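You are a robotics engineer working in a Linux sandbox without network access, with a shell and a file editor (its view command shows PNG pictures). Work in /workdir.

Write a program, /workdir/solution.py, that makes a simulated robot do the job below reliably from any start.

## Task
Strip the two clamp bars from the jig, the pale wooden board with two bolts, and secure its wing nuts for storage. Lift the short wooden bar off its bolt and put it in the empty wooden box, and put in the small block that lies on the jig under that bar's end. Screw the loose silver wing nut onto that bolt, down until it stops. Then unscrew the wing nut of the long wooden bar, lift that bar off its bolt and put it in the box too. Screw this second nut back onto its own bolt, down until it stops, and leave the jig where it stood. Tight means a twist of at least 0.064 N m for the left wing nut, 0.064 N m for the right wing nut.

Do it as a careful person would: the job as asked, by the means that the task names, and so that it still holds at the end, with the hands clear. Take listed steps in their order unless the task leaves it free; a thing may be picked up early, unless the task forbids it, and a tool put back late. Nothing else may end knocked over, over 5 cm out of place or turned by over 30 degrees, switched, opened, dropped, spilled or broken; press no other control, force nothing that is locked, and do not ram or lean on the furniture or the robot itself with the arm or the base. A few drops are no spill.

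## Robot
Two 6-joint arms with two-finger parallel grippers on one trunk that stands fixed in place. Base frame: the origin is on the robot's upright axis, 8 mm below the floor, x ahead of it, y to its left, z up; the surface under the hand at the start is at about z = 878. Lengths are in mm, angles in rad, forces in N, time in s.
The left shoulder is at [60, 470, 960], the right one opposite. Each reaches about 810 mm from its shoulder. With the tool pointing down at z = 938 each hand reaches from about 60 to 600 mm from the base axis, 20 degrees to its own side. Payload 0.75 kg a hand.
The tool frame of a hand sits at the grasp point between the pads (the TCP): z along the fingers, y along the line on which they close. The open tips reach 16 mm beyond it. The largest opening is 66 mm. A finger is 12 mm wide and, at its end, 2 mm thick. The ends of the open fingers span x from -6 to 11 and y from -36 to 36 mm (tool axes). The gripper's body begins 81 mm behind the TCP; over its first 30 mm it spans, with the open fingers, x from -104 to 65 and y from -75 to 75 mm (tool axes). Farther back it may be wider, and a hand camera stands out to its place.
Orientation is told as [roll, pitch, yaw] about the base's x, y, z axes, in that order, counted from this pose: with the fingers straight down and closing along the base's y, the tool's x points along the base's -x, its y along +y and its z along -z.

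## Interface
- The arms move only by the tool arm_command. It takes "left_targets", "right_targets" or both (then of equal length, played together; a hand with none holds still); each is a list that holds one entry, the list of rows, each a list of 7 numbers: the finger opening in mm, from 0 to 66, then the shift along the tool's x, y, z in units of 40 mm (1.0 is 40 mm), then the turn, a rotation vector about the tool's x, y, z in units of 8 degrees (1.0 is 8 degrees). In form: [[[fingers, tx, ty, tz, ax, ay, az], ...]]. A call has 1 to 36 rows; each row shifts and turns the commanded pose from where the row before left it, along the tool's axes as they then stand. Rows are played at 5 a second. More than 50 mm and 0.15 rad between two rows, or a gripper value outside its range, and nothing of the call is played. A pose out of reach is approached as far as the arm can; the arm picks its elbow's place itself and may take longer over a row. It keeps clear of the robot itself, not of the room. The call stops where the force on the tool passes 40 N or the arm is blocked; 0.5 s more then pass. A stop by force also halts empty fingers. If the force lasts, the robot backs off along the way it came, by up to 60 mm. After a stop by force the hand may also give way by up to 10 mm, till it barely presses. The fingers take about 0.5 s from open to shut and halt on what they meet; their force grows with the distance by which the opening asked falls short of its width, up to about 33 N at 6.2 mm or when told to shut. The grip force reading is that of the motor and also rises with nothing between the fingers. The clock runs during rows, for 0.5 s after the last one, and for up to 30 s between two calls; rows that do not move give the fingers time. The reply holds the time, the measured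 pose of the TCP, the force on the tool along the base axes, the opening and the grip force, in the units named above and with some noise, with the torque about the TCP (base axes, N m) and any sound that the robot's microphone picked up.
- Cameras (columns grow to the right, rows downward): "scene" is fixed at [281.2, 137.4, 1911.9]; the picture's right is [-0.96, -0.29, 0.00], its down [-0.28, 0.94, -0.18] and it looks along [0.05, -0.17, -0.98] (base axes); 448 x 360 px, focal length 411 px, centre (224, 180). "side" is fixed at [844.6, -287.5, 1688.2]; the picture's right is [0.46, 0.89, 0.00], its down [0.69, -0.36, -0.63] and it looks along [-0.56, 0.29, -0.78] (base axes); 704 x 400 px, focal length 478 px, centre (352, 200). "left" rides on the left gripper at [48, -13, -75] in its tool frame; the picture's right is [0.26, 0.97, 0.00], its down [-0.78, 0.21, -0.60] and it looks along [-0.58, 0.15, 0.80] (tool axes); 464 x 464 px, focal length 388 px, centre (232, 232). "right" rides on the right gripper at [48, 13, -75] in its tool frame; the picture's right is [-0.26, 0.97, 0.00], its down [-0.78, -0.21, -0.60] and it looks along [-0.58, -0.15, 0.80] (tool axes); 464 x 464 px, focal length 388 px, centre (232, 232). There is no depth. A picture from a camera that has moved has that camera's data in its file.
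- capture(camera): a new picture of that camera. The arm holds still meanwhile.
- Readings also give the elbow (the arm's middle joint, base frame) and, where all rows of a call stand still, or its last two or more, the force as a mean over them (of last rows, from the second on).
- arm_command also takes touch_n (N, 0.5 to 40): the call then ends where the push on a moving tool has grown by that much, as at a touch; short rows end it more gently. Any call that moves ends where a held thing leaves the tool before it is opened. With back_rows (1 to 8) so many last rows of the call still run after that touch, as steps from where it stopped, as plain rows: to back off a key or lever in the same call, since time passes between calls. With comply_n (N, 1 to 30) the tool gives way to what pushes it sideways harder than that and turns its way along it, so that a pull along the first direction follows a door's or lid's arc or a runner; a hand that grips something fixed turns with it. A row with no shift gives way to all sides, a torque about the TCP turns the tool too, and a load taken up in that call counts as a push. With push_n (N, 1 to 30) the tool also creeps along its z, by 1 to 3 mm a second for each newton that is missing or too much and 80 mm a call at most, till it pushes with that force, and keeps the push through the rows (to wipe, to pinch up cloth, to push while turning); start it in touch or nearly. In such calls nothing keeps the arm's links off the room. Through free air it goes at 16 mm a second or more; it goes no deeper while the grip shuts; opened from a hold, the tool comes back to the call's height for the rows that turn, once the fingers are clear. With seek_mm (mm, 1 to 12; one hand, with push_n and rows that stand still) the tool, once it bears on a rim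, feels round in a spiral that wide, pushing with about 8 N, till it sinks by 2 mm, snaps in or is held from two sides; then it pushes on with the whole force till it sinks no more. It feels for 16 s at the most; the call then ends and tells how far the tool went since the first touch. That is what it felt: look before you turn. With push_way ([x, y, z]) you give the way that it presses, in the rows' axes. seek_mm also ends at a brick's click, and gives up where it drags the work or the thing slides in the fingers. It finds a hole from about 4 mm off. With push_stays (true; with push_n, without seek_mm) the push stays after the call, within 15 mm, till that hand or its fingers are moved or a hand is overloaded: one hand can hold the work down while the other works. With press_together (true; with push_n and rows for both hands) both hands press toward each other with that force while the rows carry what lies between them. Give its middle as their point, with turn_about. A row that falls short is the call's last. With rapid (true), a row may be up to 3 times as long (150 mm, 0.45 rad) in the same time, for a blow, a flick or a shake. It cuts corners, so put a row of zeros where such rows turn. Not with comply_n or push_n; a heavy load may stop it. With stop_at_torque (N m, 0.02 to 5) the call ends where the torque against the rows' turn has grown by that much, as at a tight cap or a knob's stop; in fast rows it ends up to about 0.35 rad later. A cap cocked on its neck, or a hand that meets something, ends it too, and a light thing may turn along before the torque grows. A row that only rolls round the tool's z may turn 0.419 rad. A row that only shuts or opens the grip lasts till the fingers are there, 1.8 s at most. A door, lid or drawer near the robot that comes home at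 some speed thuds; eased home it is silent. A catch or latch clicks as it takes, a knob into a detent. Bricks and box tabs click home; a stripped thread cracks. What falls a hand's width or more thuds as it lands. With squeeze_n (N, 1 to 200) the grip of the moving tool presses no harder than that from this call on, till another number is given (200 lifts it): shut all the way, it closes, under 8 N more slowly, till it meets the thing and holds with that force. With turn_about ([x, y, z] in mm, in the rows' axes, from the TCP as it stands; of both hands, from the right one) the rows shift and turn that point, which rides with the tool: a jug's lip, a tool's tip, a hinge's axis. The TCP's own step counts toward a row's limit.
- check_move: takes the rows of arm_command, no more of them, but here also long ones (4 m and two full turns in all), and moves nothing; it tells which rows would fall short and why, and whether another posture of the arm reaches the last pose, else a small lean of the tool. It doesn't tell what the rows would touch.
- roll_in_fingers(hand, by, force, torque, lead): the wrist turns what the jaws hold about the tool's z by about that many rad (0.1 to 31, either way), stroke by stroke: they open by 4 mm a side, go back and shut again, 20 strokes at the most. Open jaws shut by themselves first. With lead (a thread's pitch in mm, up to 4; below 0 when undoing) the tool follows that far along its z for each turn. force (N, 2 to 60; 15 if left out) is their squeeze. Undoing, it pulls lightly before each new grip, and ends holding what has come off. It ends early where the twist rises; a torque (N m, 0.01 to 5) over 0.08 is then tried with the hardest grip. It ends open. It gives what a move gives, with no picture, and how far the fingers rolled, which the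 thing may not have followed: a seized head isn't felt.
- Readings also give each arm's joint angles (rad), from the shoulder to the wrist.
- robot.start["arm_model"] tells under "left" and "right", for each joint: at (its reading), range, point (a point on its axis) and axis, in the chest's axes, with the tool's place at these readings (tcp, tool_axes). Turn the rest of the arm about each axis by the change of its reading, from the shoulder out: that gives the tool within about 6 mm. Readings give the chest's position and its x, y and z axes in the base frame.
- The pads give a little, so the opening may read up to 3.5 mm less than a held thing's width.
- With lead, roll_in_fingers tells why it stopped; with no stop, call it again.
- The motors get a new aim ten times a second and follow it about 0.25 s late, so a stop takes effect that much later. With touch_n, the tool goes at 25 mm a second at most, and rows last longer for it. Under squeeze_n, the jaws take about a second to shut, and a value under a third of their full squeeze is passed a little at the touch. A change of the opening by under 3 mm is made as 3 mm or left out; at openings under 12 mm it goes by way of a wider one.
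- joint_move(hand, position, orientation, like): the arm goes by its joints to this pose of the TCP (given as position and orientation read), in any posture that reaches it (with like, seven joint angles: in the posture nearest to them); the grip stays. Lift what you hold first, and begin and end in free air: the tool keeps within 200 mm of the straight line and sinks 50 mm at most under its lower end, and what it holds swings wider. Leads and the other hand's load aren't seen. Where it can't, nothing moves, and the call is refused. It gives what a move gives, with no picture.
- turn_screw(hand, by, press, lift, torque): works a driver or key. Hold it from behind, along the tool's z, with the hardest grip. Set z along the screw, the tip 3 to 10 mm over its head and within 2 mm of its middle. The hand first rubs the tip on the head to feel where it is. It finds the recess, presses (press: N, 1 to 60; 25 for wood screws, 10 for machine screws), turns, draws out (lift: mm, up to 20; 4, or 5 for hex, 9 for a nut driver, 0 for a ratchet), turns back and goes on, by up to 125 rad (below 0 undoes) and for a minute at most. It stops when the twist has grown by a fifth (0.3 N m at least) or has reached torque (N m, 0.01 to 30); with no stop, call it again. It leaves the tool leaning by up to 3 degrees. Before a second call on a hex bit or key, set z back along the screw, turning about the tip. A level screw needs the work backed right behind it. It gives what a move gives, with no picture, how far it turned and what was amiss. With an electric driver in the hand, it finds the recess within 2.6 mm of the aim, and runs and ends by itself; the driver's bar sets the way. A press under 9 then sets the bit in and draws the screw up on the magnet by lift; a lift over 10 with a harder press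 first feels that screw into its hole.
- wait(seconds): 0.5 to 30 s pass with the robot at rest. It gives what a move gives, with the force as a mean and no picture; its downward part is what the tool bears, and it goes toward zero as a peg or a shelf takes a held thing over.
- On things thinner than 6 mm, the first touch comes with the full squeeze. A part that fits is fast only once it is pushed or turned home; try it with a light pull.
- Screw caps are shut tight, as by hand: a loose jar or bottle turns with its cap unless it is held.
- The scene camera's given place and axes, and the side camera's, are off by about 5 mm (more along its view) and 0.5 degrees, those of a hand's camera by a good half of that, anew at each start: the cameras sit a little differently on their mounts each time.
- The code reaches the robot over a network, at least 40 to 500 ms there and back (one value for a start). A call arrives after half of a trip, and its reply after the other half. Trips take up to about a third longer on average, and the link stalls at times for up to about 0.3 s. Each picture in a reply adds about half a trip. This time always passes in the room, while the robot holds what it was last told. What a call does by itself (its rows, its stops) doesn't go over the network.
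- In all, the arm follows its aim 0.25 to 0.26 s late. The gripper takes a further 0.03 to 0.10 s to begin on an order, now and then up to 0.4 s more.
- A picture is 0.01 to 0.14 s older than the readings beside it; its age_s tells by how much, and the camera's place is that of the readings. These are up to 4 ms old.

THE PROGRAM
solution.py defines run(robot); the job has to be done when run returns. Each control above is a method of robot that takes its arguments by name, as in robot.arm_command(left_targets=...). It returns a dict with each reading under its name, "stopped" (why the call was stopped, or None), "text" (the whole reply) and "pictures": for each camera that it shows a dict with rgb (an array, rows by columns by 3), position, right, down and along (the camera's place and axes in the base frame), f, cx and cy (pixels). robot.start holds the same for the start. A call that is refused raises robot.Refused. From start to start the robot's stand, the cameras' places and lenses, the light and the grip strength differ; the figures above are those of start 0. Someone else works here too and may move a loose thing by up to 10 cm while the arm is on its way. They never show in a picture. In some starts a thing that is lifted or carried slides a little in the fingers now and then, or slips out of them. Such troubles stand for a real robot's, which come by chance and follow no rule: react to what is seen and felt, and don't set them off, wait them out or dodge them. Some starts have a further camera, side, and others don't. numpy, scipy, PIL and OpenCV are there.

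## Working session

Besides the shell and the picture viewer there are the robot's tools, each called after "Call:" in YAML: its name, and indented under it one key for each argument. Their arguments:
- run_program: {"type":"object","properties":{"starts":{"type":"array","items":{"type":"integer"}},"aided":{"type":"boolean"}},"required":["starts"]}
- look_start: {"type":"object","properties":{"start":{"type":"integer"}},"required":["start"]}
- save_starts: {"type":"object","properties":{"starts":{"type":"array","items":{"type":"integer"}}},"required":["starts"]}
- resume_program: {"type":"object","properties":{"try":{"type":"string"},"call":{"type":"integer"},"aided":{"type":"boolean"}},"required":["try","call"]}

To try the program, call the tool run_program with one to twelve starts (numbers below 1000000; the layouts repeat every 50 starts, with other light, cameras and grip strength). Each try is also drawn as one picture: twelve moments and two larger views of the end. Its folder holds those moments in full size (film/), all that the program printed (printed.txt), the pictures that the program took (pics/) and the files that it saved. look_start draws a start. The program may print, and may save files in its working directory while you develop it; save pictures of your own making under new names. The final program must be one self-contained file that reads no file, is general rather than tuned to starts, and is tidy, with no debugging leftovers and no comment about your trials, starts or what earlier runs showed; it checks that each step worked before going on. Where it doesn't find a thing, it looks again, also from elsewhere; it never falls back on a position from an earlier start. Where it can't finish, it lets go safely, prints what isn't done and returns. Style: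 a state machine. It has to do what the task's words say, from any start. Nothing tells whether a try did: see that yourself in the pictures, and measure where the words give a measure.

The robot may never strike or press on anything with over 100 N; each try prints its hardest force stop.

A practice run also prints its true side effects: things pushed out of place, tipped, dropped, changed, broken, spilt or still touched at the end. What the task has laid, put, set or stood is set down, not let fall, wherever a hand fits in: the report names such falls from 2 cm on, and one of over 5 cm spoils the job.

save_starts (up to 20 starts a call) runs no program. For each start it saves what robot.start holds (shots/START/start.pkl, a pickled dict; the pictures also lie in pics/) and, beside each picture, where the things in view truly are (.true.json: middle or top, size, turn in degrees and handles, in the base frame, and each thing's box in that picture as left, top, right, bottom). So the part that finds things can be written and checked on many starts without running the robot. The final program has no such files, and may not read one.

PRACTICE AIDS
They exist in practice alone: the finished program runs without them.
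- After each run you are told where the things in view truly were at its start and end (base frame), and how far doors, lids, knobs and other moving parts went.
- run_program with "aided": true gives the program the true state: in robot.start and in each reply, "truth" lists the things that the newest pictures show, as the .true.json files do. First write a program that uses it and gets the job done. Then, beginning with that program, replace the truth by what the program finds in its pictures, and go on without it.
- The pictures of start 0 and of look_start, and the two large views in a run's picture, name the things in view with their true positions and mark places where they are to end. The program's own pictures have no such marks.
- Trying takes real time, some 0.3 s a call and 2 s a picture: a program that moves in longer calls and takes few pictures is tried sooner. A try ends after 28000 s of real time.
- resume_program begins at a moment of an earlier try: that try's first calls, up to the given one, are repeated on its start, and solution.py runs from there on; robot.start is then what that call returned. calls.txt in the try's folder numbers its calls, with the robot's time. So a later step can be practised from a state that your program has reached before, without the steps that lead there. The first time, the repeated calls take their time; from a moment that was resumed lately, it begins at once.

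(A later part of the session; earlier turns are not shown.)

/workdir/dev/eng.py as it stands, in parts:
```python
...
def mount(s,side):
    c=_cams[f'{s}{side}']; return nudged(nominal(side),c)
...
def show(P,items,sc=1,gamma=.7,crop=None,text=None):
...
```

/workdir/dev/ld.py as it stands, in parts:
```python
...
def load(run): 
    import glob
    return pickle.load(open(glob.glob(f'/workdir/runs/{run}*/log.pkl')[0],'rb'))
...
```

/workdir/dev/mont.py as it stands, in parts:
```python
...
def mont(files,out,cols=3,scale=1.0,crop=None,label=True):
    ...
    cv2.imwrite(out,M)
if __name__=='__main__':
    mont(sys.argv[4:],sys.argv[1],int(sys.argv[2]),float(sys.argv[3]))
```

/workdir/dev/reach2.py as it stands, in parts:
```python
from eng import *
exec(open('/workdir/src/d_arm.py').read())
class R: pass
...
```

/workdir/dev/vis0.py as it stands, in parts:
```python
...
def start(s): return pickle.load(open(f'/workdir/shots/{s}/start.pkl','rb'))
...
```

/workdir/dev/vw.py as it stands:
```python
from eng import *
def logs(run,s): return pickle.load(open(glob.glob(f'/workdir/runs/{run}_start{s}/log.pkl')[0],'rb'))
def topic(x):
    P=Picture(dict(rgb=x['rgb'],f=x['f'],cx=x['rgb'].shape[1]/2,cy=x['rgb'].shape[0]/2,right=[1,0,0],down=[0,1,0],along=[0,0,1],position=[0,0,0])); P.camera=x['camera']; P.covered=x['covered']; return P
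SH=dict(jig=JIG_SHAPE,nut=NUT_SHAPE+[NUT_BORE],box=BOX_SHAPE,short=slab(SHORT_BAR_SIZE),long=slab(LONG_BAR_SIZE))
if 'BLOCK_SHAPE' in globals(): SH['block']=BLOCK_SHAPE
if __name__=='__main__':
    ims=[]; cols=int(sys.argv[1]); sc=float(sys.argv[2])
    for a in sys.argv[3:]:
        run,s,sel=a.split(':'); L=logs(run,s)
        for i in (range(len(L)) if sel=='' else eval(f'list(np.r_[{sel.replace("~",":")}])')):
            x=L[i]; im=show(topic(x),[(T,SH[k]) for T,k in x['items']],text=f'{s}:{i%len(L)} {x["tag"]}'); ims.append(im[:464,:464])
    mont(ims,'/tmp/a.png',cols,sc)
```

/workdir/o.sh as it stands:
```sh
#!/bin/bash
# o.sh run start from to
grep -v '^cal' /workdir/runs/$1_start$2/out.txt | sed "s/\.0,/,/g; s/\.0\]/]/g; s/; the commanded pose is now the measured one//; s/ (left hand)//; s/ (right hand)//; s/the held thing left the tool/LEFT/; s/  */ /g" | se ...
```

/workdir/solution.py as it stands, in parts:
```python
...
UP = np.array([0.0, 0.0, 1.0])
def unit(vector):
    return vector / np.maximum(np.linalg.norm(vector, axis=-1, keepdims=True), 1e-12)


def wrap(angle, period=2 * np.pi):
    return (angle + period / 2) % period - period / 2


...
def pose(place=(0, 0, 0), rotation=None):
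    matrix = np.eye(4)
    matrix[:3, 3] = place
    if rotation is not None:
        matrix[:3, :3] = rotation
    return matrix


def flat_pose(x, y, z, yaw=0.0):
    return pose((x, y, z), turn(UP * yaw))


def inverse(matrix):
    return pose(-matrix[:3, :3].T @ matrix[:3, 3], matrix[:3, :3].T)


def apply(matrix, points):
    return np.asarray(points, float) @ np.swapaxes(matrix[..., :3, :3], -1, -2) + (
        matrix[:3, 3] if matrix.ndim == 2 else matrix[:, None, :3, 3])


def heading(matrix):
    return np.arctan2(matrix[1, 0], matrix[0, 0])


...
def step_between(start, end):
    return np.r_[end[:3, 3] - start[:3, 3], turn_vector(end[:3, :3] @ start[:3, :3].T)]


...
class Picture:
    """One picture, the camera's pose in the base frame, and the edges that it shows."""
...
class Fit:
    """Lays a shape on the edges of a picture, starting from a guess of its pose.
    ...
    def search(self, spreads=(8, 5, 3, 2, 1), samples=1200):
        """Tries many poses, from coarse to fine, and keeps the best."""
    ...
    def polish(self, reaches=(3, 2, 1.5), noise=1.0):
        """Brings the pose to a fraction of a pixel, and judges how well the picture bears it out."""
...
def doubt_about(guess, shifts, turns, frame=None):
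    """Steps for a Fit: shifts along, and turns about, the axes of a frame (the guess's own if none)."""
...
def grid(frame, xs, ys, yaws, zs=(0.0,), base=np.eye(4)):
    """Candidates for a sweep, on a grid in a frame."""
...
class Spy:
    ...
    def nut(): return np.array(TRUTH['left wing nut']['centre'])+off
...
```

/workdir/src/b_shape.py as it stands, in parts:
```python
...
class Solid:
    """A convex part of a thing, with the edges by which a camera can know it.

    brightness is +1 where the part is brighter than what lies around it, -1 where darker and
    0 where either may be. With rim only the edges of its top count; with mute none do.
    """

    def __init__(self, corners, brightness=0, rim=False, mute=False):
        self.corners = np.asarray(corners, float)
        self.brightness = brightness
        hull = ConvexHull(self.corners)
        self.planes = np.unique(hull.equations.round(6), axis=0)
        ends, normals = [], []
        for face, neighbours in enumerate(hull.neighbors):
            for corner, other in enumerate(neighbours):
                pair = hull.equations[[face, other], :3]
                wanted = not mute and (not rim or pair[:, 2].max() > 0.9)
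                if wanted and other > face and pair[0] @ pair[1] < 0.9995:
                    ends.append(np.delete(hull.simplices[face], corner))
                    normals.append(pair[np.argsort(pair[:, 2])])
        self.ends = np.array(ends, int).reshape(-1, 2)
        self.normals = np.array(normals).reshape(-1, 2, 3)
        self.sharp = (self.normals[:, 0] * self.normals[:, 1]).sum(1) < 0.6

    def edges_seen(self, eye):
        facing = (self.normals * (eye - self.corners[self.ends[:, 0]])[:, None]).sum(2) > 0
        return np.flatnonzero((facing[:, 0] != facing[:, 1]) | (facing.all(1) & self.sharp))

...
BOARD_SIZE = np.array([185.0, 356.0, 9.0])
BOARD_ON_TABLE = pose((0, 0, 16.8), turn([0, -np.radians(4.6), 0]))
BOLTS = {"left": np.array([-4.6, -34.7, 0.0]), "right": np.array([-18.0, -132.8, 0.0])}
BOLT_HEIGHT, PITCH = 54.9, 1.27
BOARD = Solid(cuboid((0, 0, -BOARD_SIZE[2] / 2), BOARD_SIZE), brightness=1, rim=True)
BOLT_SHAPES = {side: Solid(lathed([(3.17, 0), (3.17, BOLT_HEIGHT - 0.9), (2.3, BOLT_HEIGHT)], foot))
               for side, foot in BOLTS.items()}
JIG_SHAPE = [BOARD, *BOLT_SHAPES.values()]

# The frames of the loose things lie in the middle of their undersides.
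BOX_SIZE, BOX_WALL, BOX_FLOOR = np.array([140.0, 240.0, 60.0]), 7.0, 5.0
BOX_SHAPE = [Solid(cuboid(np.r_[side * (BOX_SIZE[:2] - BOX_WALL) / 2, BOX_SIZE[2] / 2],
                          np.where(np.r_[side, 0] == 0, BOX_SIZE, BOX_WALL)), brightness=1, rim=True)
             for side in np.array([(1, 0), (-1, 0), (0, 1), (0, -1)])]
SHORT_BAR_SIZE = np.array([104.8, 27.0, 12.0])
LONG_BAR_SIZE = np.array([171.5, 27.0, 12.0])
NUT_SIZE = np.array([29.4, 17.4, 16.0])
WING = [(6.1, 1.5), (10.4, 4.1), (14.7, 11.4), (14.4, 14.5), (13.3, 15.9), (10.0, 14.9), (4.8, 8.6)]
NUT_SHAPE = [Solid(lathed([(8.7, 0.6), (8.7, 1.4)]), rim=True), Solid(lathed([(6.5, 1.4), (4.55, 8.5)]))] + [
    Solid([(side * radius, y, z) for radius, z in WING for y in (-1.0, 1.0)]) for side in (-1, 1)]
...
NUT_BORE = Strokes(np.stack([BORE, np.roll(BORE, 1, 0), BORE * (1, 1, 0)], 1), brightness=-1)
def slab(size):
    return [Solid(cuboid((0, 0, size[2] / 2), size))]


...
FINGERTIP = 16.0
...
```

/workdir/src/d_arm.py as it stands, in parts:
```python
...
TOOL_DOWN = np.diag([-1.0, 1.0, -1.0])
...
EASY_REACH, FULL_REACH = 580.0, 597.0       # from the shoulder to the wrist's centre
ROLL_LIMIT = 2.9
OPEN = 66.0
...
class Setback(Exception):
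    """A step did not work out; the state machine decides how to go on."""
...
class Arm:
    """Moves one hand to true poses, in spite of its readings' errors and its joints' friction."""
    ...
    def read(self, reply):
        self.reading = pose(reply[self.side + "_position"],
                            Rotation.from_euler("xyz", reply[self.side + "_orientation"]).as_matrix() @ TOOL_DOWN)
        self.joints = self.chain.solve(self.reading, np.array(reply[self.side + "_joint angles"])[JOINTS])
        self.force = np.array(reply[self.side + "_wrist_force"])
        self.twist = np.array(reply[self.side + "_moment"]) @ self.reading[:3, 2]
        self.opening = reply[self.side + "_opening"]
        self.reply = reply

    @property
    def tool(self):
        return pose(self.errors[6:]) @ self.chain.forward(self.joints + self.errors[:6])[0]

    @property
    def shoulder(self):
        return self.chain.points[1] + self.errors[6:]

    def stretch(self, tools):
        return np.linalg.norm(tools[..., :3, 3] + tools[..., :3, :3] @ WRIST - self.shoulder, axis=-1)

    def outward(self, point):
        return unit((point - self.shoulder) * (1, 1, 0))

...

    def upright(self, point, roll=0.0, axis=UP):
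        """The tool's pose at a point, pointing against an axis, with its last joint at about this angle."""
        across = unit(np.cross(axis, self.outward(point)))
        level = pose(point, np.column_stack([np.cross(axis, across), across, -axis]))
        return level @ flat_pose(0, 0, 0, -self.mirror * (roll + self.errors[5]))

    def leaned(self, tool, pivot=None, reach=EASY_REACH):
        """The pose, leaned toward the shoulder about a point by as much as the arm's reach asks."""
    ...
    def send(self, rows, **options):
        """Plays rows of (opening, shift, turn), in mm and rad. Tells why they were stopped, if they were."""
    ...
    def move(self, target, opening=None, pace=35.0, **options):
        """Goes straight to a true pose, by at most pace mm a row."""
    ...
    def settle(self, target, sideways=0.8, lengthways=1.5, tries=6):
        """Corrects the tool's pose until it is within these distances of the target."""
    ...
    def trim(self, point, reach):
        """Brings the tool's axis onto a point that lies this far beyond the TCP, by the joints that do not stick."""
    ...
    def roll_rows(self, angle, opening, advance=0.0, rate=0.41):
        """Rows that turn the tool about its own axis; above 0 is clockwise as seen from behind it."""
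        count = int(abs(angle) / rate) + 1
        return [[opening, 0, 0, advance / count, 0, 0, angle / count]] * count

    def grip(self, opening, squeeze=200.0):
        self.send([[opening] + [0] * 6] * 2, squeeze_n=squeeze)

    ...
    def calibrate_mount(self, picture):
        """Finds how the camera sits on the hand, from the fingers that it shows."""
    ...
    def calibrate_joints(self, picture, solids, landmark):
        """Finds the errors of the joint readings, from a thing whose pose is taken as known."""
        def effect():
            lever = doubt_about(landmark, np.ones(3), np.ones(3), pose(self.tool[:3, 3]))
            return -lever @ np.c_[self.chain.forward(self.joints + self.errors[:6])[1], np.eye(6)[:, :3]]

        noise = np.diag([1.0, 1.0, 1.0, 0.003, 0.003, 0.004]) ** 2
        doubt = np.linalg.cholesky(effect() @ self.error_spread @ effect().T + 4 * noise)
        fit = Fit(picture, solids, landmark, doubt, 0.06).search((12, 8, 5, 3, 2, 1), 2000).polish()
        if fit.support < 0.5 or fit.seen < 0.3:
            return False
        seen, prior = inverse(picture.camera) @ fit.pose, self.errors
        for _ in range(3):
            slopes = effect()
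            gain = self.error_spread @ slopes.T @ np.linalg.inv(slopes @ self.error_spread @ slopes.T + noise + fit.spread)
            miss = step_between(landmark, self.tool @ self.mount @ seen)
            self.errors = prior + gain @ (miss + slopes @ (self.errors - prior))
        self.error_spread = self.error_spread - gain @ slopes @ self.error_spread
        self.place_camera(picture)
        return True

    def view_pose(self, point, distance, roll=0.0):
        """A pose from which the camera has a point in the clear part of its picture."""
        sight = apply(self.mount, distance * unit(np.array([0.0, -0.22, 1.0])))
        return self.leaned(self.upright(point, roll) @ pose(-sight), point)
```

```bash
cd /workdir; for s in 3 17 31 30; do echo "== $s"; ./o.sh 015 $s 2 60 140; done
```

```text
== 3
jig m0.13 s0.77 v0.23 z[ 0.1 -0.4 0. -0.1 0. 0.1]
 go [-1.1 1.51 -0.38] -> 4 [-0.28 0.47 -0.13] True D 434.0
loose left wi [332, 141, 914] y-40 t5 [19, 26, 16] | small p [338, 176, 897] y-90 t5 
 ! 30 60.6 ['stopped in row 14: LEFT']
 ! 41 93.1 ['stopped in row 11: LEFT']
shut2 -1 2,0 1,-1 0,1 -1,1 -2,-2 moved [-2. 2. 5.] yaw 0.0 t 59
 ! 55 129.7 ['stopped in row 3: LEFT']
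shut2 1 0,0 -1,1 -1,3 1,-0 moved [ 1. 0. -4.] yaw 0.0 t 46
 ! 72 174.9 ['stopped in row 13: LEFT']
gap18 -1 -2,0 1,2 -1,2 -1,-0 0,0 moved [-1. -1. 4.] yaw 1.0 t 59
 ! 95 238.5 ['stopped in row 14: LEFT']
gap18 1 -1,1 4,-6 moved [ 8. 0. -1.] yaw 0.0 t 25
 ! 107 266.9 ['stopped in row 9: LEFT']
 ! 111 278.2 ['stopped in row 9: LEFT']
 ! 115 289.5 ['stopped in row 12: LEFT']
gap21 -1 -2,1 -0,0 -2,0 -1,1 4,-2 moved [3. 0. 4.] yaw 0.0 t 57
gap21 1 -10,-7 moved [ 5. 12. -1.] yaw -2.0 t 12
sync18 -1 -1,-1 5,-2 -5,3 21,34 moved [36. 16. 2.] yaw 7.0 t 33
sync18 1 moved [-2. 6. 0.] yaw 0.0 t 3
syncshut5 -1 -2,38 moved [26. 28. 0.] yaw 4.0 t 14
syncshut5 1 moved [-15. 21. 0.] yaw 0.0 t 3
 ! 184 427.5 ['stopped in row 7: LEFT']
tip3 -1 -3,-0 -2,0 1,1 -4,0 1,1 -2,1 -6,1 moved [-1. -8. 4.] yaw 8.0 t 72
tip3 1 moved [0. 0. 0.] yaw 0.0 t 3
== 17
jig m0.14 s0.82 v0.23 z[ 0.1 -0.2 0.1 -0.1 0. 0.1]
 go [-1.16 1.82 -0.98] -> 2 [ 0.73 -0.48 -0.31] True D 419.0
loose left wi [388, 193, 926] y-33 t5 [19, 26, 16] | small p [390, 228, 910] y-83 t5 
 ! 24 47.6 ['stopped in row 3: LEFT']
 ! 25 48.9 ['stopped in row 4: LEFT']
 ! 26 50.4 ['stopped in row 5: LEFT']
shut2 -1 -1,-0 30,29 moved [ 22. -37. 1.] yaw 3.0 t 23
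shut2 1 moved [0. 0. 0.] yaw 0.0 t 2
 ! 40 83.2 ['stopped in row 5: LEFT']
gap18 -1 -2,-2 -2,-6 -25,41 moved [-36. -31. 2.] yaw -1.0 t 36
 ! 48 106.0 ['heard: thud']
gap18 1 41,21 moved [-19. -42. 0.] yaw 7.0 t 14
 ! 62 133.9 ['stopped in row 3: LEFT']
 ! 66 144.8 ['stopped in row 4: LEFT']
gap21 -1 -2,-5 37,-11 moved [ 38. -13. 1.] yaw 5.0 t 24
 ! 78 174.5 ['stopped in row 5: LEFT']
 ! 83 187.4 ['stopped in row 9: LEFT']
 ! 87 200.0 ['stopped in row 14: LEFT']
gap21 1 -1,2 -1,3 0,2 -2,10 moved [-10. 3. -3.] yaw -6.0 t 48
sync18 -1 1,1 -1,2 1,1 0,1 1,1 1,2 1,1 1,2 moved [-1. -2. 5.] yaw 1.0 t 60
sync18 1 -0,1 1,1 -0,-1 -2,0 5,2 8,48 moved [-44. -17. -3.] yaw 6.0 t 46
 ! 158 343.3 ['stopped in row 8: LEFT']
 ! 160 351.6 ['heard: thud, thud, thud']
syncshut5 -1 -2,2 -2,0 -3,0 -2,-0 -2,-0 -3,-0 -2,-0 -2,-0 moved [ 1. -2. -14.] yaw 2.0 t 84
syncshut5 1 moved [0. 0. 0.] yaw 0.0 t 4
tip3 -1 -2,-1 0,1 -0,-2 1,1 -1,1 -1,1 -0,-0 0,0 moved [0. 0. 0.] yaw 0.0 t 79
tip3 1 moved [0. 0. 0.] yaw 0.0 t 3
== 31
jig m0.14 s0.76 v0.23 z[-0.6 0.3 -1.8 1.7 0. -0.3]
 go [-0.39 -0.14 0.07] -> 0 [-0.39 -0.14 0.07] True D 438.0
loose left wi [381, 158, 919] y-35 t5 [19, 26, 16] | small p [385, 193, 903] y-87 t5 
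 ! 20 37.5 ['stopped in row 8: LEFT']
tip3 -1 7,-1 moved [ 7. -1. 1.] yaw 2.0 t 13
tip3 1 moved [0. 0. 0.] yaw 0.0 t 4
 ! 43 79.0 ['stopped in row 5: LEFT']
 ! 44 81.5 ['stopped in row 4: LEFT']
syncshut5 -1 5,5 -2,5 14,9 moved [15. 8. 2.] yaw 5.0 t 33
syncshut5 1 moved [0. 0. 0.] yaw 0.0 t 4
sync18 -1 32,27 moved [ 27. -33. 0.] yaw -1.0 t 10
sync18 1 moved [0. 0. 0.] yaw 0.0 t 4
gap21 -1 43,-14 moved [44. 2. 0.] yaw 0.0 t 13
gap21 1 moved [0. 0. 0.] yaw 0.0 t 2
gap18 -1 41,-12 moved [42. 3. 0.] yaw 1.0 t 12
gap18 1 moved [0. 0. 0.] yaw 0.0 t 2
 ! 102 178.4 ['stopped in row 3: LEFT']
 ! 103 181.1 ['stopped in row 9: LEFT']
shut2 -1 14,17 moved [ 15. -18. 0.] yaw -3.0 t 15
shut2 1 moved [0. 0. 0.] yaw 0.0 t 2
== 30
jig m0.14 s0.81 v0.23 z[-0. -0.1 -0. -0.2 0.1 0.1]
 go [-0.93 1.06 -0.47] -> 3 [-0.33 -0.68 -0.58] True D 390.0
loose left wi [385, 198, 921] y-33 t5 [19, 26, 16] | small p [387, 233, 905] y-83 t5 
 ! 26 53.0 ['stopped in row 10: LEFT']
shut2 -1 0,-1 1,6 moved [ 0. -6. 2.] yaw 0.0 t 25
shut2 1 moved [0. 0. 0.] yaw 0.0 t 2
 ! 37 77.3 ['stopped in row 7: LEFT']
 ! 41 87.2 ['stopped in row 4: LEFT']
gap18 -1 -1,-4 35,-15 moved [38. 2. 1.] yaw 7.0 t 24
gap18 1 moved [0. 0. 0.] yaw 0.0 t 2
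 ! 53 112.1 ['stopped in row 5: LEFT']
 ! 58 124.1 ['stopped in row 6: LEFT']
gap21 -1 2,-0 1,-12 moved [ 5. 12. 1.] yaw 2.0 t 26
gap21 1 moved [0. 0. 0.] yaw 0.0 t 2
sync18 -1 -13,33 moved [ 9. -34. 1.] yaw 1.0 t 11
sync18 1 moved [0. 0. 0.] yaw 0.0 t 3
syncshut5 -1 -5,-1 -2,0 -2,-1 1,-0 -4,-4 -1,1 -3,-2 -2,1 moved [ 0. -2. 5.] yaw 1.0 t 76
syncshut5 1 3,-1 1,-10 moved [10. 3. -2.] yaw -2.0 t 21
 ! 135 284.1 ['stopped in row 8: LEFT']
 ! 140 294.2 ['stopped in row 8: LEFT']
 ! 152 322.9 ['stopped in row 8: LEFT']
 ! 157 332.7 ['stopped in row 8: LEFT']
 ! 161 342.4 ['stopped in row 8: LEFT']
tip3 -1 -1,2 2,3 -0,2 -3,3 1,1 2,1 1,2 1,2 moved [0. 0. 5.] yaw 3.0 t 81
 ! 173 367.3 ['stopped in row 8: LEFT']
 ! 177 376.6 ['stopped in row 6: LEFT']
tip3 1 -1,1 -8,-20 moved [19. 5. -1.] yaw -2.0 t 22
```

```bash
cd /workdir/dev; python vw.py 3 0.85 014:46:2 014:11:2 015:31:2 013:17:3 013:3:3 014:46:1
```

```text
(no output)
```

View /tmp/a.png

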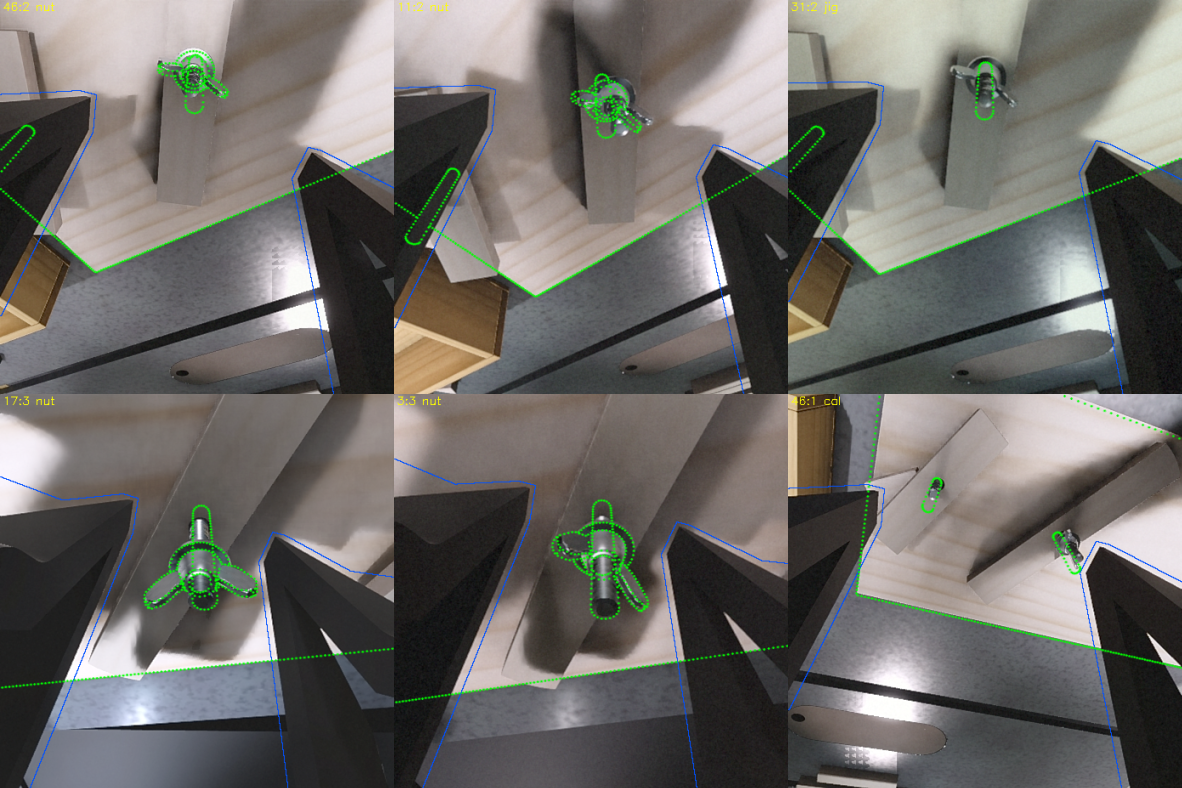

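```bash
cd /workdir/dev; for r in 014_start46 013_start46 014_start11 013_start11 015_start31; do grep '^cal\|^jig' ../runs/$r/out.txt | head -3; done; python vw.py 3 0.9 014:46:0 014:11:0 015:31:0 014:46:1 014:11:1 015:31:1
```

```text
cal left True True [-0.24 -0.44  0.02  0.22  0.01  1.41] [-8.77  7.6   1.66] [-1.23 -0.15  2.12  0.   -0.    0.  ]
cal left True True [-1.31 -1.35 -0.06  0.29  1.51  0.53] [-4.66 -5.96 -3.03] [-1.15 -0.26  2.3   0.   -0.   -0.  ]
jig m0.14 s0.76 v0.23 z[-1.3  0.4 -1.2  1.3  0.  -0.9]
cal left True True [ 0.1  -0.43  0.04 -0.41 -0.13  1.79] [-10.92   5.23   0.38] [-1.24 -0.17  2.14  0.   -0.    0.  ]
cal left True True [-1.23 -1.51  0.11 -0.32  1.17  0.53] [-8.22 -8.2  -4.82] [-1.16 -0.27  2.31 -0.   -0.   -0.  ]
jig m0.14 s0.73 v0.24 z[-1.7  0.4 -1.6  1.4  0.1 -1.1]
cal left True True [ 0.7   0.02 -0.14 -4.56  0.42 -0.08] [12.34  2.09  7.  ] [-3.93 -2.01  4.47 -0.    0.    0.  ]
cal left True True [ 1.6  -0.33 -0.09 -5.29  0.68  0.71] [12.66 -2.53  4.11] [-3.92 -2.15  4.64 -0.    0.    0.  ]
jig m0.11 s0.66 v0.23 z[0.9 0.2 0.  0.5 0.1 0.8]
cal left True True [ 1.48  0.14 -0.14 -5.78  0.13  0.65] [ 8.45 -6.63  5.89] [-3.92 -1.99  4.47 -0.    0.    0.  ]
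cal left True True [ 1.94  0.22 -0.16 -6.38  0.03  1.11] [ 6.87 -6.31  5.41] [-3.91 -2.16  4.67 -0.    0.    0.  ]
jig m0.12 s0.75 v0.23 z[-0.   0.   0.3 -0.7  0.3  0.1]
cal left True True [ 0.79 -0.54 -0.   -3.91 -0.16  3.33] [-9.04  8.57  1.65] [-3.22  0.49  1.01  0.    0.   -0.  ]
cal left True True [ 0.28 -0.9  -0.15 -3.62  0.77  2.95] [-5.75  0.87 -0.1 ] [-3.28  0.25  1.2  -0.    0.   -0.  ]
jig m0.14 s0.76 v0.23 z[-0.6  0.3 -1.8  1.7  0.  -0.3]
```

View /tmp/a.png

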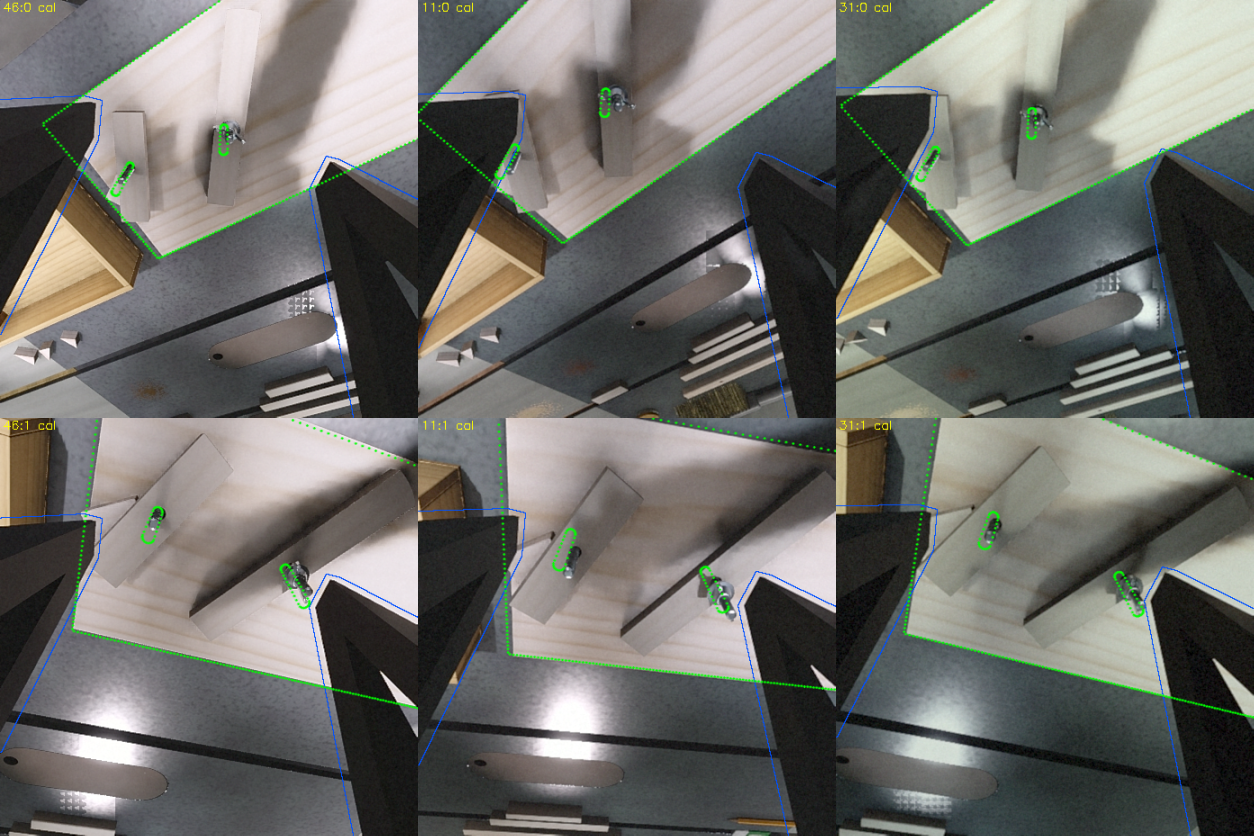

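```bash
cd /workdir; python - <<'EOF'
s=open('src/d_arm.py').read()
i=s.index('    def view_pose')
s=s[:i]+'''    def view_pose(self, point, distance, facing):
        """A pose from which the camera, turned to face this way, has a point in the clear part of its picture."""
        sight = apply(self.mount, distance * unit(np.array([0.0, -0.28, 1.0])))
        ahead = TOOL_DOWN @ self.mount[:3, 2]
        tool = pose(point, turn(UP * (facing - np.arctan2(ahead[1], ahead[0]))) @ TOOL_DOWN)
        return self.leaned(tool @ pose(-sight), point)

    def view(self, point, distance, facing):
        self.move(self.view_pose(point, distance, facing), OPEN)
        return self.look()

    def park(self):
        place = self.shoulder + (220, -self.mirror * 110, 150)
        if np.linalg.norm(self.tool[:3, 3] - place) > 40:
            self.move(self.upright(place))
'''
s=s.replace('''    def stretch(self, tools)''','''    @property
    def spin(self):
        """How far the last joint has turned the tool clockwise."""
        return -self.mirror * self.joints[5]

    def stretch(self, tools)''')
s=s.replace('''    def upright(self, point, roll=0.0, axis=UP):
        """The tool's pose at a point, pointing against an axis, with its last joint at about this angle."""''','''    def upright(self, point, spin=0.0, axis=UP):
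        """The tool's pose at a point, pointing against an axis, with about this spin."""''')
s=s.replace("flat_pose(0, 0, 0, -self.mirror * (roll + self.errors[5]))","flat_pose(0, 0, 0, spin - self.mirror * self.errors[5])")
s=s.replace("Fit(picture, solids, landmark, doubt, 0.06)","Fit(picture, solids, landmark, doubt, 0.08)")
open('src/d_arm.py','w').write(s)
s=open('src/b_shape.py').read()
s=s.replace("NUT_SIZE =","BLOCK_SIZE = np.array([36.0, 21.0, 14.0])\nNUT_SIZE =")
s=s.replace('''JIG_SHAPE = [BOARD, *BOLT_SHAPES.values()]
''','''JIG_SHAPE = [BOARD, *BOLT_SHAPES.values()]
JIG_FROM_BOLT = {side: [part.shifted(-foot - UP * BOLT_HEIGHT) for part in JIG_SHAPE] for side, foot in BOLTS.items()}
''')
s=s.replace('''        self.brightness = brightness
        hull''','''        self.brightness, self.rim = brightness, rim
        hull''')
s=s.replace('''    def edges_seen(self, eye):
        facing''','''    def shifted(self, shift):
        return Solid(self.corners + shift, self.brightness, self.rim)

    def edges_seen(self, eye):
        facing''')
s=s.replace(", rim=False, mute=False",", rim=False").replace("wanted = not mute and (not rim or pair[:, 2].max() > 0.9)","wanted = not rim or pair[:, 2].max() > 0.9").replace("count; with mute none do.","count.")
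open('src/b_shape.py','w').write(s)
EOF
cat > src/e_bench.py <<'EOF'

# ---------------------------------------------------------------- what lies where

class Thing:
    """A loose part, and what is known of where it is."""

    def __init__(self, name, size, solids=None, bolt=None):
        self.name, self.size, self.solids = name, size, solids or slab(size)
        self.is_nut = solids is not None
        self.contrast = 0.05 if self.is_nut else 0.02
        self.bolt = bolt            # the bolt that it is on
        self.pose = None
        self.held = None            # its pose in the tool's frame while a hand holds it


class Bench:
    """The table, the jig, the box and the parts, as the pictures have shown them."""

    def __init__(self):
        self.table = self.home = self.jig = self.box = None
        self.short_bar = Thing("short bar", SHORT_BAR_SIZE, bolt="right")
        self.long_bar = Thing("long bar", LONG_BAR_SIZE, bolt="left")
        self.block = Thing("block", BLOCK_SIZE)
        self.nuts = {"right": Thing("right wing nut", NUT_SIZE, NUT_SHAPE + [NUT_BORE]),
                     "left": Thing("left wing nut", NUT_SIZE, NUT_SHAPE + [NUT_BORE], bolt="left")}
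        self.things = [self.short_bar, self.long_bar, self.block, *self.nuts.values()]

    def bolt(self, side, height=0.0):
        return self.jig @ pose(BOLTS[side] + UP * height)

    def height(self, thing):
        return apply(inverse(self.jig), thing.pose[:3, 3])[2]

    def over_board(self, points, margin=0.0):
        return (abs(apply(inverse(self.jig), points))[..., :2] < BOARD_SIZE[:2] / 2 - margin).all(-1)

    def over_box(self, points, margin=0.0):
        return (abs(apply(inverse(self.box), points))[..., :2] < BOX_SIZE[:2] / 2 - margin).all(-1)

    def lying(self, but=None):
        return [thing for thing in self.things if thing is not but and thing.pose is not None and thing.held is None]

    def screens(self, but=None):
        """The parts that may hide something from a camera."""
        return [(thing.pose, thing.solids) for thing in self.things if thing is not but and thing.pose is not None]

    def on_table(self, jig):
        """The jig's pose with the height and slope at which it rests."""
        return flat_pose(jig[0, 3], jig[1, 3], self.table[2, 3], heading(jig)) @ BOARD_ON_TABLE

    def place_jig(self, jig):
        for thing in self.lying():
            if self.over_board(thing.pose[:3, 3]):
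                thing.pose = jig @ inverse(self.jig) @ thing.pose
        self.jig = jig

    def find_board(self, picture, table_height):
        """Looks for the board anywhere before the robot."""
        candidates = grid(pose((0, 0, table_height)), np.arange(220, 720, 12.0), np.arange(-200, 420, 12.0),
                          np.arange(-0.63, 0.64, 0.07), base=BOARD_ON_TABLE)
        fits = sweep(picture, [BOARD], candidates, (8, 8, 8), (0.01, 0.01, 0.04), 0.08, 3, keep=3)
        return fits[0].pose if fits and fits[0].merit > 0.3 else None

    def see_jig(self, picture, side, reach=0.0, through=None):
        """Finds the jig near where it was, or with one bolt through a point."""
        top = self.on_table(self.jig) @ pose(BOLTS[side] + UP * BOLT_HEIGHT)
        if through is not None:
            top = top @ pose(apply(inverse(top), through) * (1, 1, 0))
        steps = np.arange(-reach, reach + 0.1, 3.0)
        candidates = grid(pose(top[:3, 3]), steps, steps, np.arange(-0.45, 0.46, 0.03), base=pose(rotation=top[:3, :3]))
        fits = sweep(picture, JIG_FROM_BOLT[side], candidates, (1.5, 1.5, 0.7), (0.003, 0.003, 0.02), 0.05, 3,
                     self.screens(), keep=3)
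        if not fits or fits[0].support < 0.4:
            return False
        self.place_jig(fits[0].pose @ pose(-BOLTS[side] - UP * BOLT_HEIGHT))
        return True

    def see_nut_on_bolt(self, picture, nut, doubt=1.0):
        """Finds a nut whose height is known within the doubt, and with it the jig."""
        side, steps = nut.bolt, np.arange(-9, 9.1, 1.5)
        candidates = grid(self.bolt(side, self.height(nut)), steps, steps, np.arange(0, np.pi, 0.12))
        fits = sweep(picture, NUT_SHAPE, candidates, (1.2, 1.2, doubt), (0.005, 0.005, 0.07), nut.contrast, 3,
                     keep=3, spacing=3)
        if not fits or fits[0].merit < 0.25:
            return False
        nut.pose = fits[0].pose
        if not self.see_jig(picture, side, through=nut.pose[:3, 3]):
            return False
        local = inverse(self.jig) @ fits[0].pose
        guess = self.bolt(side) @ flat_pose(0, 0, local[2, 3], heading(local))
        nut.pose = Fit(picture, NUT_SHAPE, guess, doubt_about(guess, (0.3, 0.3, 1.5), (0.004, 0.004, 0.04)),
                       nut.contrast, [(self.jig, [BOLT_SHAPES[side]])], 3).search((3, 2, 1), 400).polish().pose
        return True
EOF
cat > src/g_nuts.py <<'EOF'

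# ---------------------------------------------------------------- turning the nuts

SPIN = 2.75                         # how far the tool is turned each way
CLEAR_OF_WINGS = 50.0               # the opening for turning back
DEEP, SHALLOW = 7.0, -3.0           # how far the fingertips reach below a nut: to turn it, and to carry it
THREAD_TOP, THREAD_END = 53.6, 27.0     # the heights between which a nut runs
PRESS = 6.0                         # how far the aim is put below a gripped nut, to keep the jig from turning
TIGHT = 0.12                        # N m


class Turner:
    """Works one nut along its bolt with one hand."""

    def __init__(self, bench, arm, nut):
        self.bench, self.arm, self.nut = bench, arm, nut

    @property
    def height(self):
        return self.bench.height(self.nut)

    def station(self, depth, spin):
        """The tool's pose on the bolt's axis, with the fingertips this far below the nut."""
        seat = self.bench.bolt(self.nut.bolt, self.height)
        tool = self.arm.upright(apply(seat, UP * (FINGERTIP - depth)), spin, seat[:3, 2])
        return self.arm.leaned(tool, apply(seat, UP * 7), FULL_REACH)

    def look(self, doubt=1.0):
        if not self.bench.see_nut_on_bolt(self.arm.look(), self.nut, doubt):
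            raise Setback(f"the {self.nut.name} is not where it should be on its bolt")

    def centre(self, depth, leeway):
        """Brings the open fingers round the nut."""
        arm, middle = self.arm, apply(self.nut.pose, UP * 7)
        target = self.station(depth, arm.spin)
        miss = step_between(arm.tool, target)
        if abs(miss[2]) > leeway or np.hypot(*miss[:2]) > 6 or np.hypot(*miss[3:5]) > 0.025:
            arm.move(target, CLEAR_OF_WINGS, pace=15.0)
            arm.settle(target, 2.5, leeway, 3)
        for _ in range(2):
            local = apply(inverse(arm.tool), middle)
            if np.hypot(*local[:2]) > 1.2:
                arm.trim(middle, local[2])

    def line_up(self, spin, period):
        """Turns the open fingers to the wings' tips, or with a quarter turn's period also to their sides."""
        arm = self.arm
        tips = arm.spin + heading(inverse(arm.tool) @ self.nut.pose) + np.pi / 2
        goal = spin + wrap(tips - spin, period)
        if abs(goal) > ROLL_LIMIT:
            goal -= np.sign(goal) * period
        if abs(goal - arm.spin) > 0.1:
            arm.send(arm.roll_rows(goal - arm.spin, CLEAR_OF_WINGS))

    def shut(self):
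        self.arm.grip(0)
        if self.arm.opening < 11:
            self.arm.grip(CLEAR_OF_WINGS)
            raise Setback(f"the fingers missed the {self.nut.name}")

    def turn(self, angle, press, rate=0.41, torque=None):
        """Turns the gripped nut. Tells how far it went, and whether the twist ended that."""
        arm, before = self.arm, self.arm.spin
        lead = PITCH / (2 * np.pi)
        if press:
            arm.move(arm.tool @ pose(UP * press), rest=0)
        stopped = arm.send(arm.roll_rows(angle, 0, angle * lead, rate), **({"stop_at_torque": torque} if torque else {}))
        if press and not stopped:
            arm.send([[0, 0, 0, -press, 0, 0, 0]])
        turned = arm.spin - before
        self.nut.pose = self.nut.pose @ flat_pose(0, 0, -turned * lead, -turned)
        return turned, "torque" in (stopped or "")

    def turn_back(self, angle):
        self.arm.send([[CLEAR_OF_WINGS] + [0] * 6] + self.arm.roll_rows(-angle, CLEAR_OF_WINGS))

    def screw_down(self):
        """Turns the nut until it stops, and once more to be sure of that."""
        stroke, stops = 1.5 * np.pi, 0
        for _ in range(80):
            self.look()
            self.centre(DEEP, 3.5)
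            self.line_up(-stroke / 2, np.pi / 2)
            self.shut()
            rate = 0.41 if self.height > THREAD_END + 2.5 and not stops else 0.07
            turned, seated = self.turn(min(stroke, SPIN - self.arm.spin), PRESS, rate, TIGHT)
            stops = stops * (turned < 0.6) + 1 if seated else 0
            if stops == 2:
                self.arm.grip(CLEAR_OF_WINGS)
                return
            self.turn_back(round(turned / (np.pi / 2) - 0.3) * np.pi / 2)
        raise Setback(f"the {self.nut.name} does not come to a stop")

    def screw_up(self):
        """Turns the nut up to the last turns of its thread."""
        stroke = 1.5 * np.pi
        for _ in range(60):
            self.look()
            if self.height > THREAD_TOP - 3.0:
                return
            self.centre(DEEP, 3.5)
            self.line_up(stroke / 2, np.pi / 2)
            self.shut()
            turned = self.turn(-0.6, PRESS, 0.1)[0] if self.height < THREAD_END + 1.5 else 0.0
            turned += self.turn(max(-stroke - turned, -SPIN - self.arm.spin), 0)[0]
            self.turn_back(turned)
        raise Setback(f"the {self.nut.name} does not come up")
EOF
cat > dev/hx.py <<'EOF'

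# ---- dev helpers
import pickle, time, traceback, builtins
np.set_printoptions(suppress=True,linewidth=200,precision=1)
LOG=[]
TRUTH={}
_out=open('out.txt','w')
def print(*a): builtins.print(*a,file=_out,flush=True)
class Spy:
    def __init__(s,r): s.r=r; s.start=r.start; s.Refused=r.Refused; s.n=0; s.t=0; s.note(r.start); s.first=dict(TRUTH); globals()['SPY']=s
    def note(s,rep):
        s.t=rep.get('t',s.t)
        for t in rep.get('truth',[]):
            if 'centre' in t and (t['name']!='heel block' or 'heel block' not in TRUTH and t['size'][0]==36 or 'heel block' in TRUTH and np.linalg.norm(np.subtract(t['centre'],TRUTH['heel block']['centre']))<280): TRUTH[t['name']]=t
    def __getattr__(s,k):
        def f(**kw):
            rep=getattr(s.r,k)(**kw); s.n+=1; s.note(rep)
            ex=[l for l in rep['text'].split('\n') if not l.startswith(('left_','right_','chest','t:','left joints','right joints','stops so far'))] if k!='capture' else []
            if ex: print('  !',s.n,s.t,ex)
            return rep
        return f
def tr(*names): return ' | '.join(f"{n[:7]} {TRUTH[n]['centre']} y{TRUTH[n]['yaw']:.0f} t{TRUTH[n]['tilt']}" for n in names if n in TRUTH)
def jigd():
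    if not TRUTH: return ''
    Q,Q0=TRUTH['small parts jig'],SPY.first['small parts jig']; d=np.subtract(Q['centre'],Q0['centre']); return f"jig {d[0]:.0f},{d[1]:.0f},{d[2]:.0f} y{Q['yaw']-Q0['yaw']:.0f} t{Q['tilt']}"
def keep(P,tag,*items):
    LOG.append(dict(tag=f'{tag} c{SPY.n}',png=cv2.imencode('.jpg',P.rgb.astype(np.uint8),[cv2.IMWRITE_JPEG_QUALITY,95])[1],f=P.focus,camera=P.camera,cov=cv2.imencode('.png',P.covered)[1],items=[i for i in items if i[0] is not None],truth=dict(TRUTH))); return len(LOG)-1
def dump(): pickle.dump(LOG,open('log.pkl','wb'))
def fs(F): return f'm{F.merit:.2f} s{F.support:.2f} v{F.seen:.2f}'
IDS={(427, 135): 0, (412, 243): 1, (431, 151): 2, (339, 175): 3, (402, 142): 4, (404, 145): 5, (402, 138): 6, (462, 198): 7, (423, 152): 8, (423, 157): 9, (445, 187): 10, (378, 121): 11, (390, 153): 12, (388, 162): 13, (458, 142): 14, (549, 72): 15, (408, 75): 16, (388, 231): 17, (383, 88): 18, (391, 120): 19, (511, 206): 20, (380, 175): 21, (394, 172): 22, (508, 95): 23, (426, 149): 24, (376, 122): 25, (413, 98): 26, (363, 135): 27, (428, 218): 28, (389, 149): 29, (388, 236): 30, (382, 197): 31, (393, 133): 32, (397, 159): 33, (384, 176): 34, (491, 80): 35, (441, 151): 36, (382, 126): 37, (399, 91): 38, (369, 126): 39, (416, 184): 40, (387, 146): 41, (393, 211): 42, (385, 185): 43, (414, 138): 44, (395, 138): 45, (388, 232): 46, (379, 180): 47, (392, 112): 48, (407, 120): 49}
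def layout(): 
    c=SPY.first['small parts jig']['centre']; return IDS[min(IDS,key=lambda k:abs(k[0]-c[0])+abs(k[1]-c[1]))]
SW=[]
_sweep=sweep
def sweep(*a,**k):
    r=_sweep(*a,**k); SW.append(fs(r[0]) if r else '-'); return r
def sw():
    r=' ; '.join(SW); SW.clear(); return r
def run(robot):
    try: main(Spy(robot))
    except Exception: print(traceback.format_exc()[-700:])
    dump()
EOF
cat > dev/x7.py <<'EOF'
def main(robot):
    A={k:Arm(robot,k) for k in('left','right')}; a=A['left']; A['right'].park(); b=Bench()
    J=b.find_board(Picture(robot.start['pictures']['scene']),870); b.table=flat_pose(J[0,3],J[1,3],J[2,3]-16.8,heading(J)); b.home=b.jig=J=b.on_table(J)
    for pt,d,f in(((0,0,0),420,0),((-10,-80,0),270,-a.mirror*.3)):
        P=a.view(apply(J,pt),d,heading(J)+f); ok=a.calibrate_mount(P); ok2=a.calibrate_joints(P,JIG_SHAPE,J); keep(P,'cal',(J,'jig')); print('cal',ok,ok2,np.degrees(a.errors[:6]),a.errors[6:])
    n=b.nuts['left']; n.pose=b.bolt('left',27); T=Turner(b,a,n)
    see=b.see_nut_on_bolt
    def see2(P,nut,doubt=1.):
        h=b.height(nut); ok=see(P,nut,doubt); i=keep(P,'nut',(b.jig,'jig'),(nut.pose,'nut')); N,Q=TRUTH['left wing nut'],TRUTH['small parts jig']
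        print(i,int(robot.t),f"h {h:.1f}>{b.height(nut):.1f} T{N['centre'][2]-Q['centre'][2]+10.6:.0f} r{int(N['yaw']-Q['yaw'])%360} t{N['tilt']}",apply(inverse(a.tool),nut.pose[:3,3]),OP,jigd(),sw() if not ok else ' '.join(x[1:10] for x in SW)); SW.clear(); OP.clear(); return ok
    b.see_nut_on_bolt=see2; OP=[]; tn=T.turn
    def turn2(*x):
        OP.append(a.opening); r=tn(*x); OP.append(a.opening); return r
    T.turn=turn2
    a.move(T.station(-45,0),50); T.look(2); print('D',a.stretch(T.station(DEEP,0))); T.screw_up()
    for i in range(9):
        T.centre(SHALLOW,1.5); T.line_up(1.6,np.pi); T.shut(); d=T.turn(max(-np.pi,-SPIN-a.spin),0)[0]; T.turn_back(d); T.look()
    T.centre(SHALLOW,1.5); T.line_up(0,np.pi); T.shut(); H=inverse(a.tool)@n.pose
    a.move(a.leaned(a.tool@pose((0,0,-16)),reach=FULL_REACH),pace=8); print('lifted',a.opening,tr('left wing nut'),jigd())
    def over(h):
        G=a.upright(b.bolt('left',BOLT_HEIGHT+h)[:3,3],-SPIN,b.jig[:3,2]); return a.leaned(G@pose(-H[:3,3]),G[:3,3],FULL_REACH)
    def st(tag): print(tag,apply(inverse(b.bolt('left')),apply(a.tool,H[:3,3])),a.opening,tr('left wing nut'),jigd())
    a.move(over(14)); a.settle(over(14),1.5,3); P=a.look(); N=a.tool@H
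    F=Fit(P,n.solids,N,doubt_about(N,(.5,2,2),(.1,.04,.05)),.05,spacing=3).search((5,3,2,1),600).polish(); H=inverse(a.tool)@F.pose; n.pose=F.pose; n.held=H; print('held',fs(F),H[:3,3],b.see_jig(P,'left',3),sw()); keep(P,'held',(F.pose,'nut'),(b.jig,'jig'))
    a.move(over(4),pace=8); a.settle(over(4),2,2); st('near')
    for k in range(3):
        e=apply(inverse(a.tool),b.bolt('left',BOLT_HEIGHT)[:3,3])-H[:3,3]
        if np.hypot(*e[:2])>.5: a.trim(apply(a.tool,e*(1,1,0)),H[2,3])
    st('trim'); a.move(over(-3.5),pace=4); st('down'); a.send(a.roll_rows(SPIN-a.spin,0,1.5,.3)); st('turned'); n.held=None; n.pose=a.tool@H; T.turn_back(np.pi); T.screw_down(); T.look()
    if layout() in(3,30):
        T.line_up(-1,np.pi/2); T.shut(); a.move(a.tool@pose(UP*25))
        for i in range(14):
            a.send(a.roll_rows(.06,0)+[[0]+[0]*6]*3); N,Q=TRUTH['left wing nut'],TRUTH['small parts jig']; print(f"more {a.twist:.2f} r{int(N['yaw']-Q['yaw'])%360}",a.opening,jigd())
        a.send([[0,0,0,-25,0,0,0]]); a.grip(50)
    a.move(a.leaned(a.tool@pose((0,0,-60))))
EOF
cat > mkx.sh <<'EOF'
#!/bin/bash
cd /workdir; cat src/[a-z]_*[a-z].py dev/hx.py "$@" > solution.py
EOF
rm src/d_arm0.py; ./mkx.sh dev/x7.py; python -c "import solution" ; rm -f out.txt
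cat > dev/vw.py <<'EOF'
from eng import *
def logs(run,s): return pickle.load(open(glob.glob(f'/workdir/runs/{run}_start{s}/log.pkl')[0],'rb'))
def topic(x):
    rgb=x['rgb'] if 'rgb' in x else cv2.imdecode(x['png'],1)
    P=Picture(dict(rgb=rgb,f=x['f'],cx=rgb.shape[1]/2,cy=rgb.shape[0]/2,right=[1,0,0],down=[0,1,0],along=[0,0,1],position=[0,0,0])); P.camera=x['camera']; P.covered=x['covered'] if 'covered' in x else cv2.imdecode(x['cov'],0); return P
SH=dict(jig=JIG_SHAPE,nut=NUT_SHAPE+[NUT_BORE],box=BOX_SHAPE,short=slab(SHORT_BAR_SIZE),long=slab(LONG_BAR_SIZE),block=slab(BLOCK_SIZE))
if __name__=='__main__':
    ims=[]; cols=int(sys.argv[1]); sc=float(sys.argv[2])
    for a in sys.argv[3:]:
        run,s,sel=a.split(':'); L=logs(run,s)
        for i in (range(len(L)) if sel=='' else eval(f'list(np.r_[{sel.replace("~",":")}])')):
            x=L[i]; im=show(topic(x),[(T,SH[k]) for T,k in x['items']],text=f'{s}:{i%len(L)} {x["tag"]}'); im=cv2.copyMakeBorder(im,0,464,0,464,0); ims.append(im[:464,:464])
    mont(ims,'/tmp/a.png',cols,sc)
EOF
```

```text
(no output)
```

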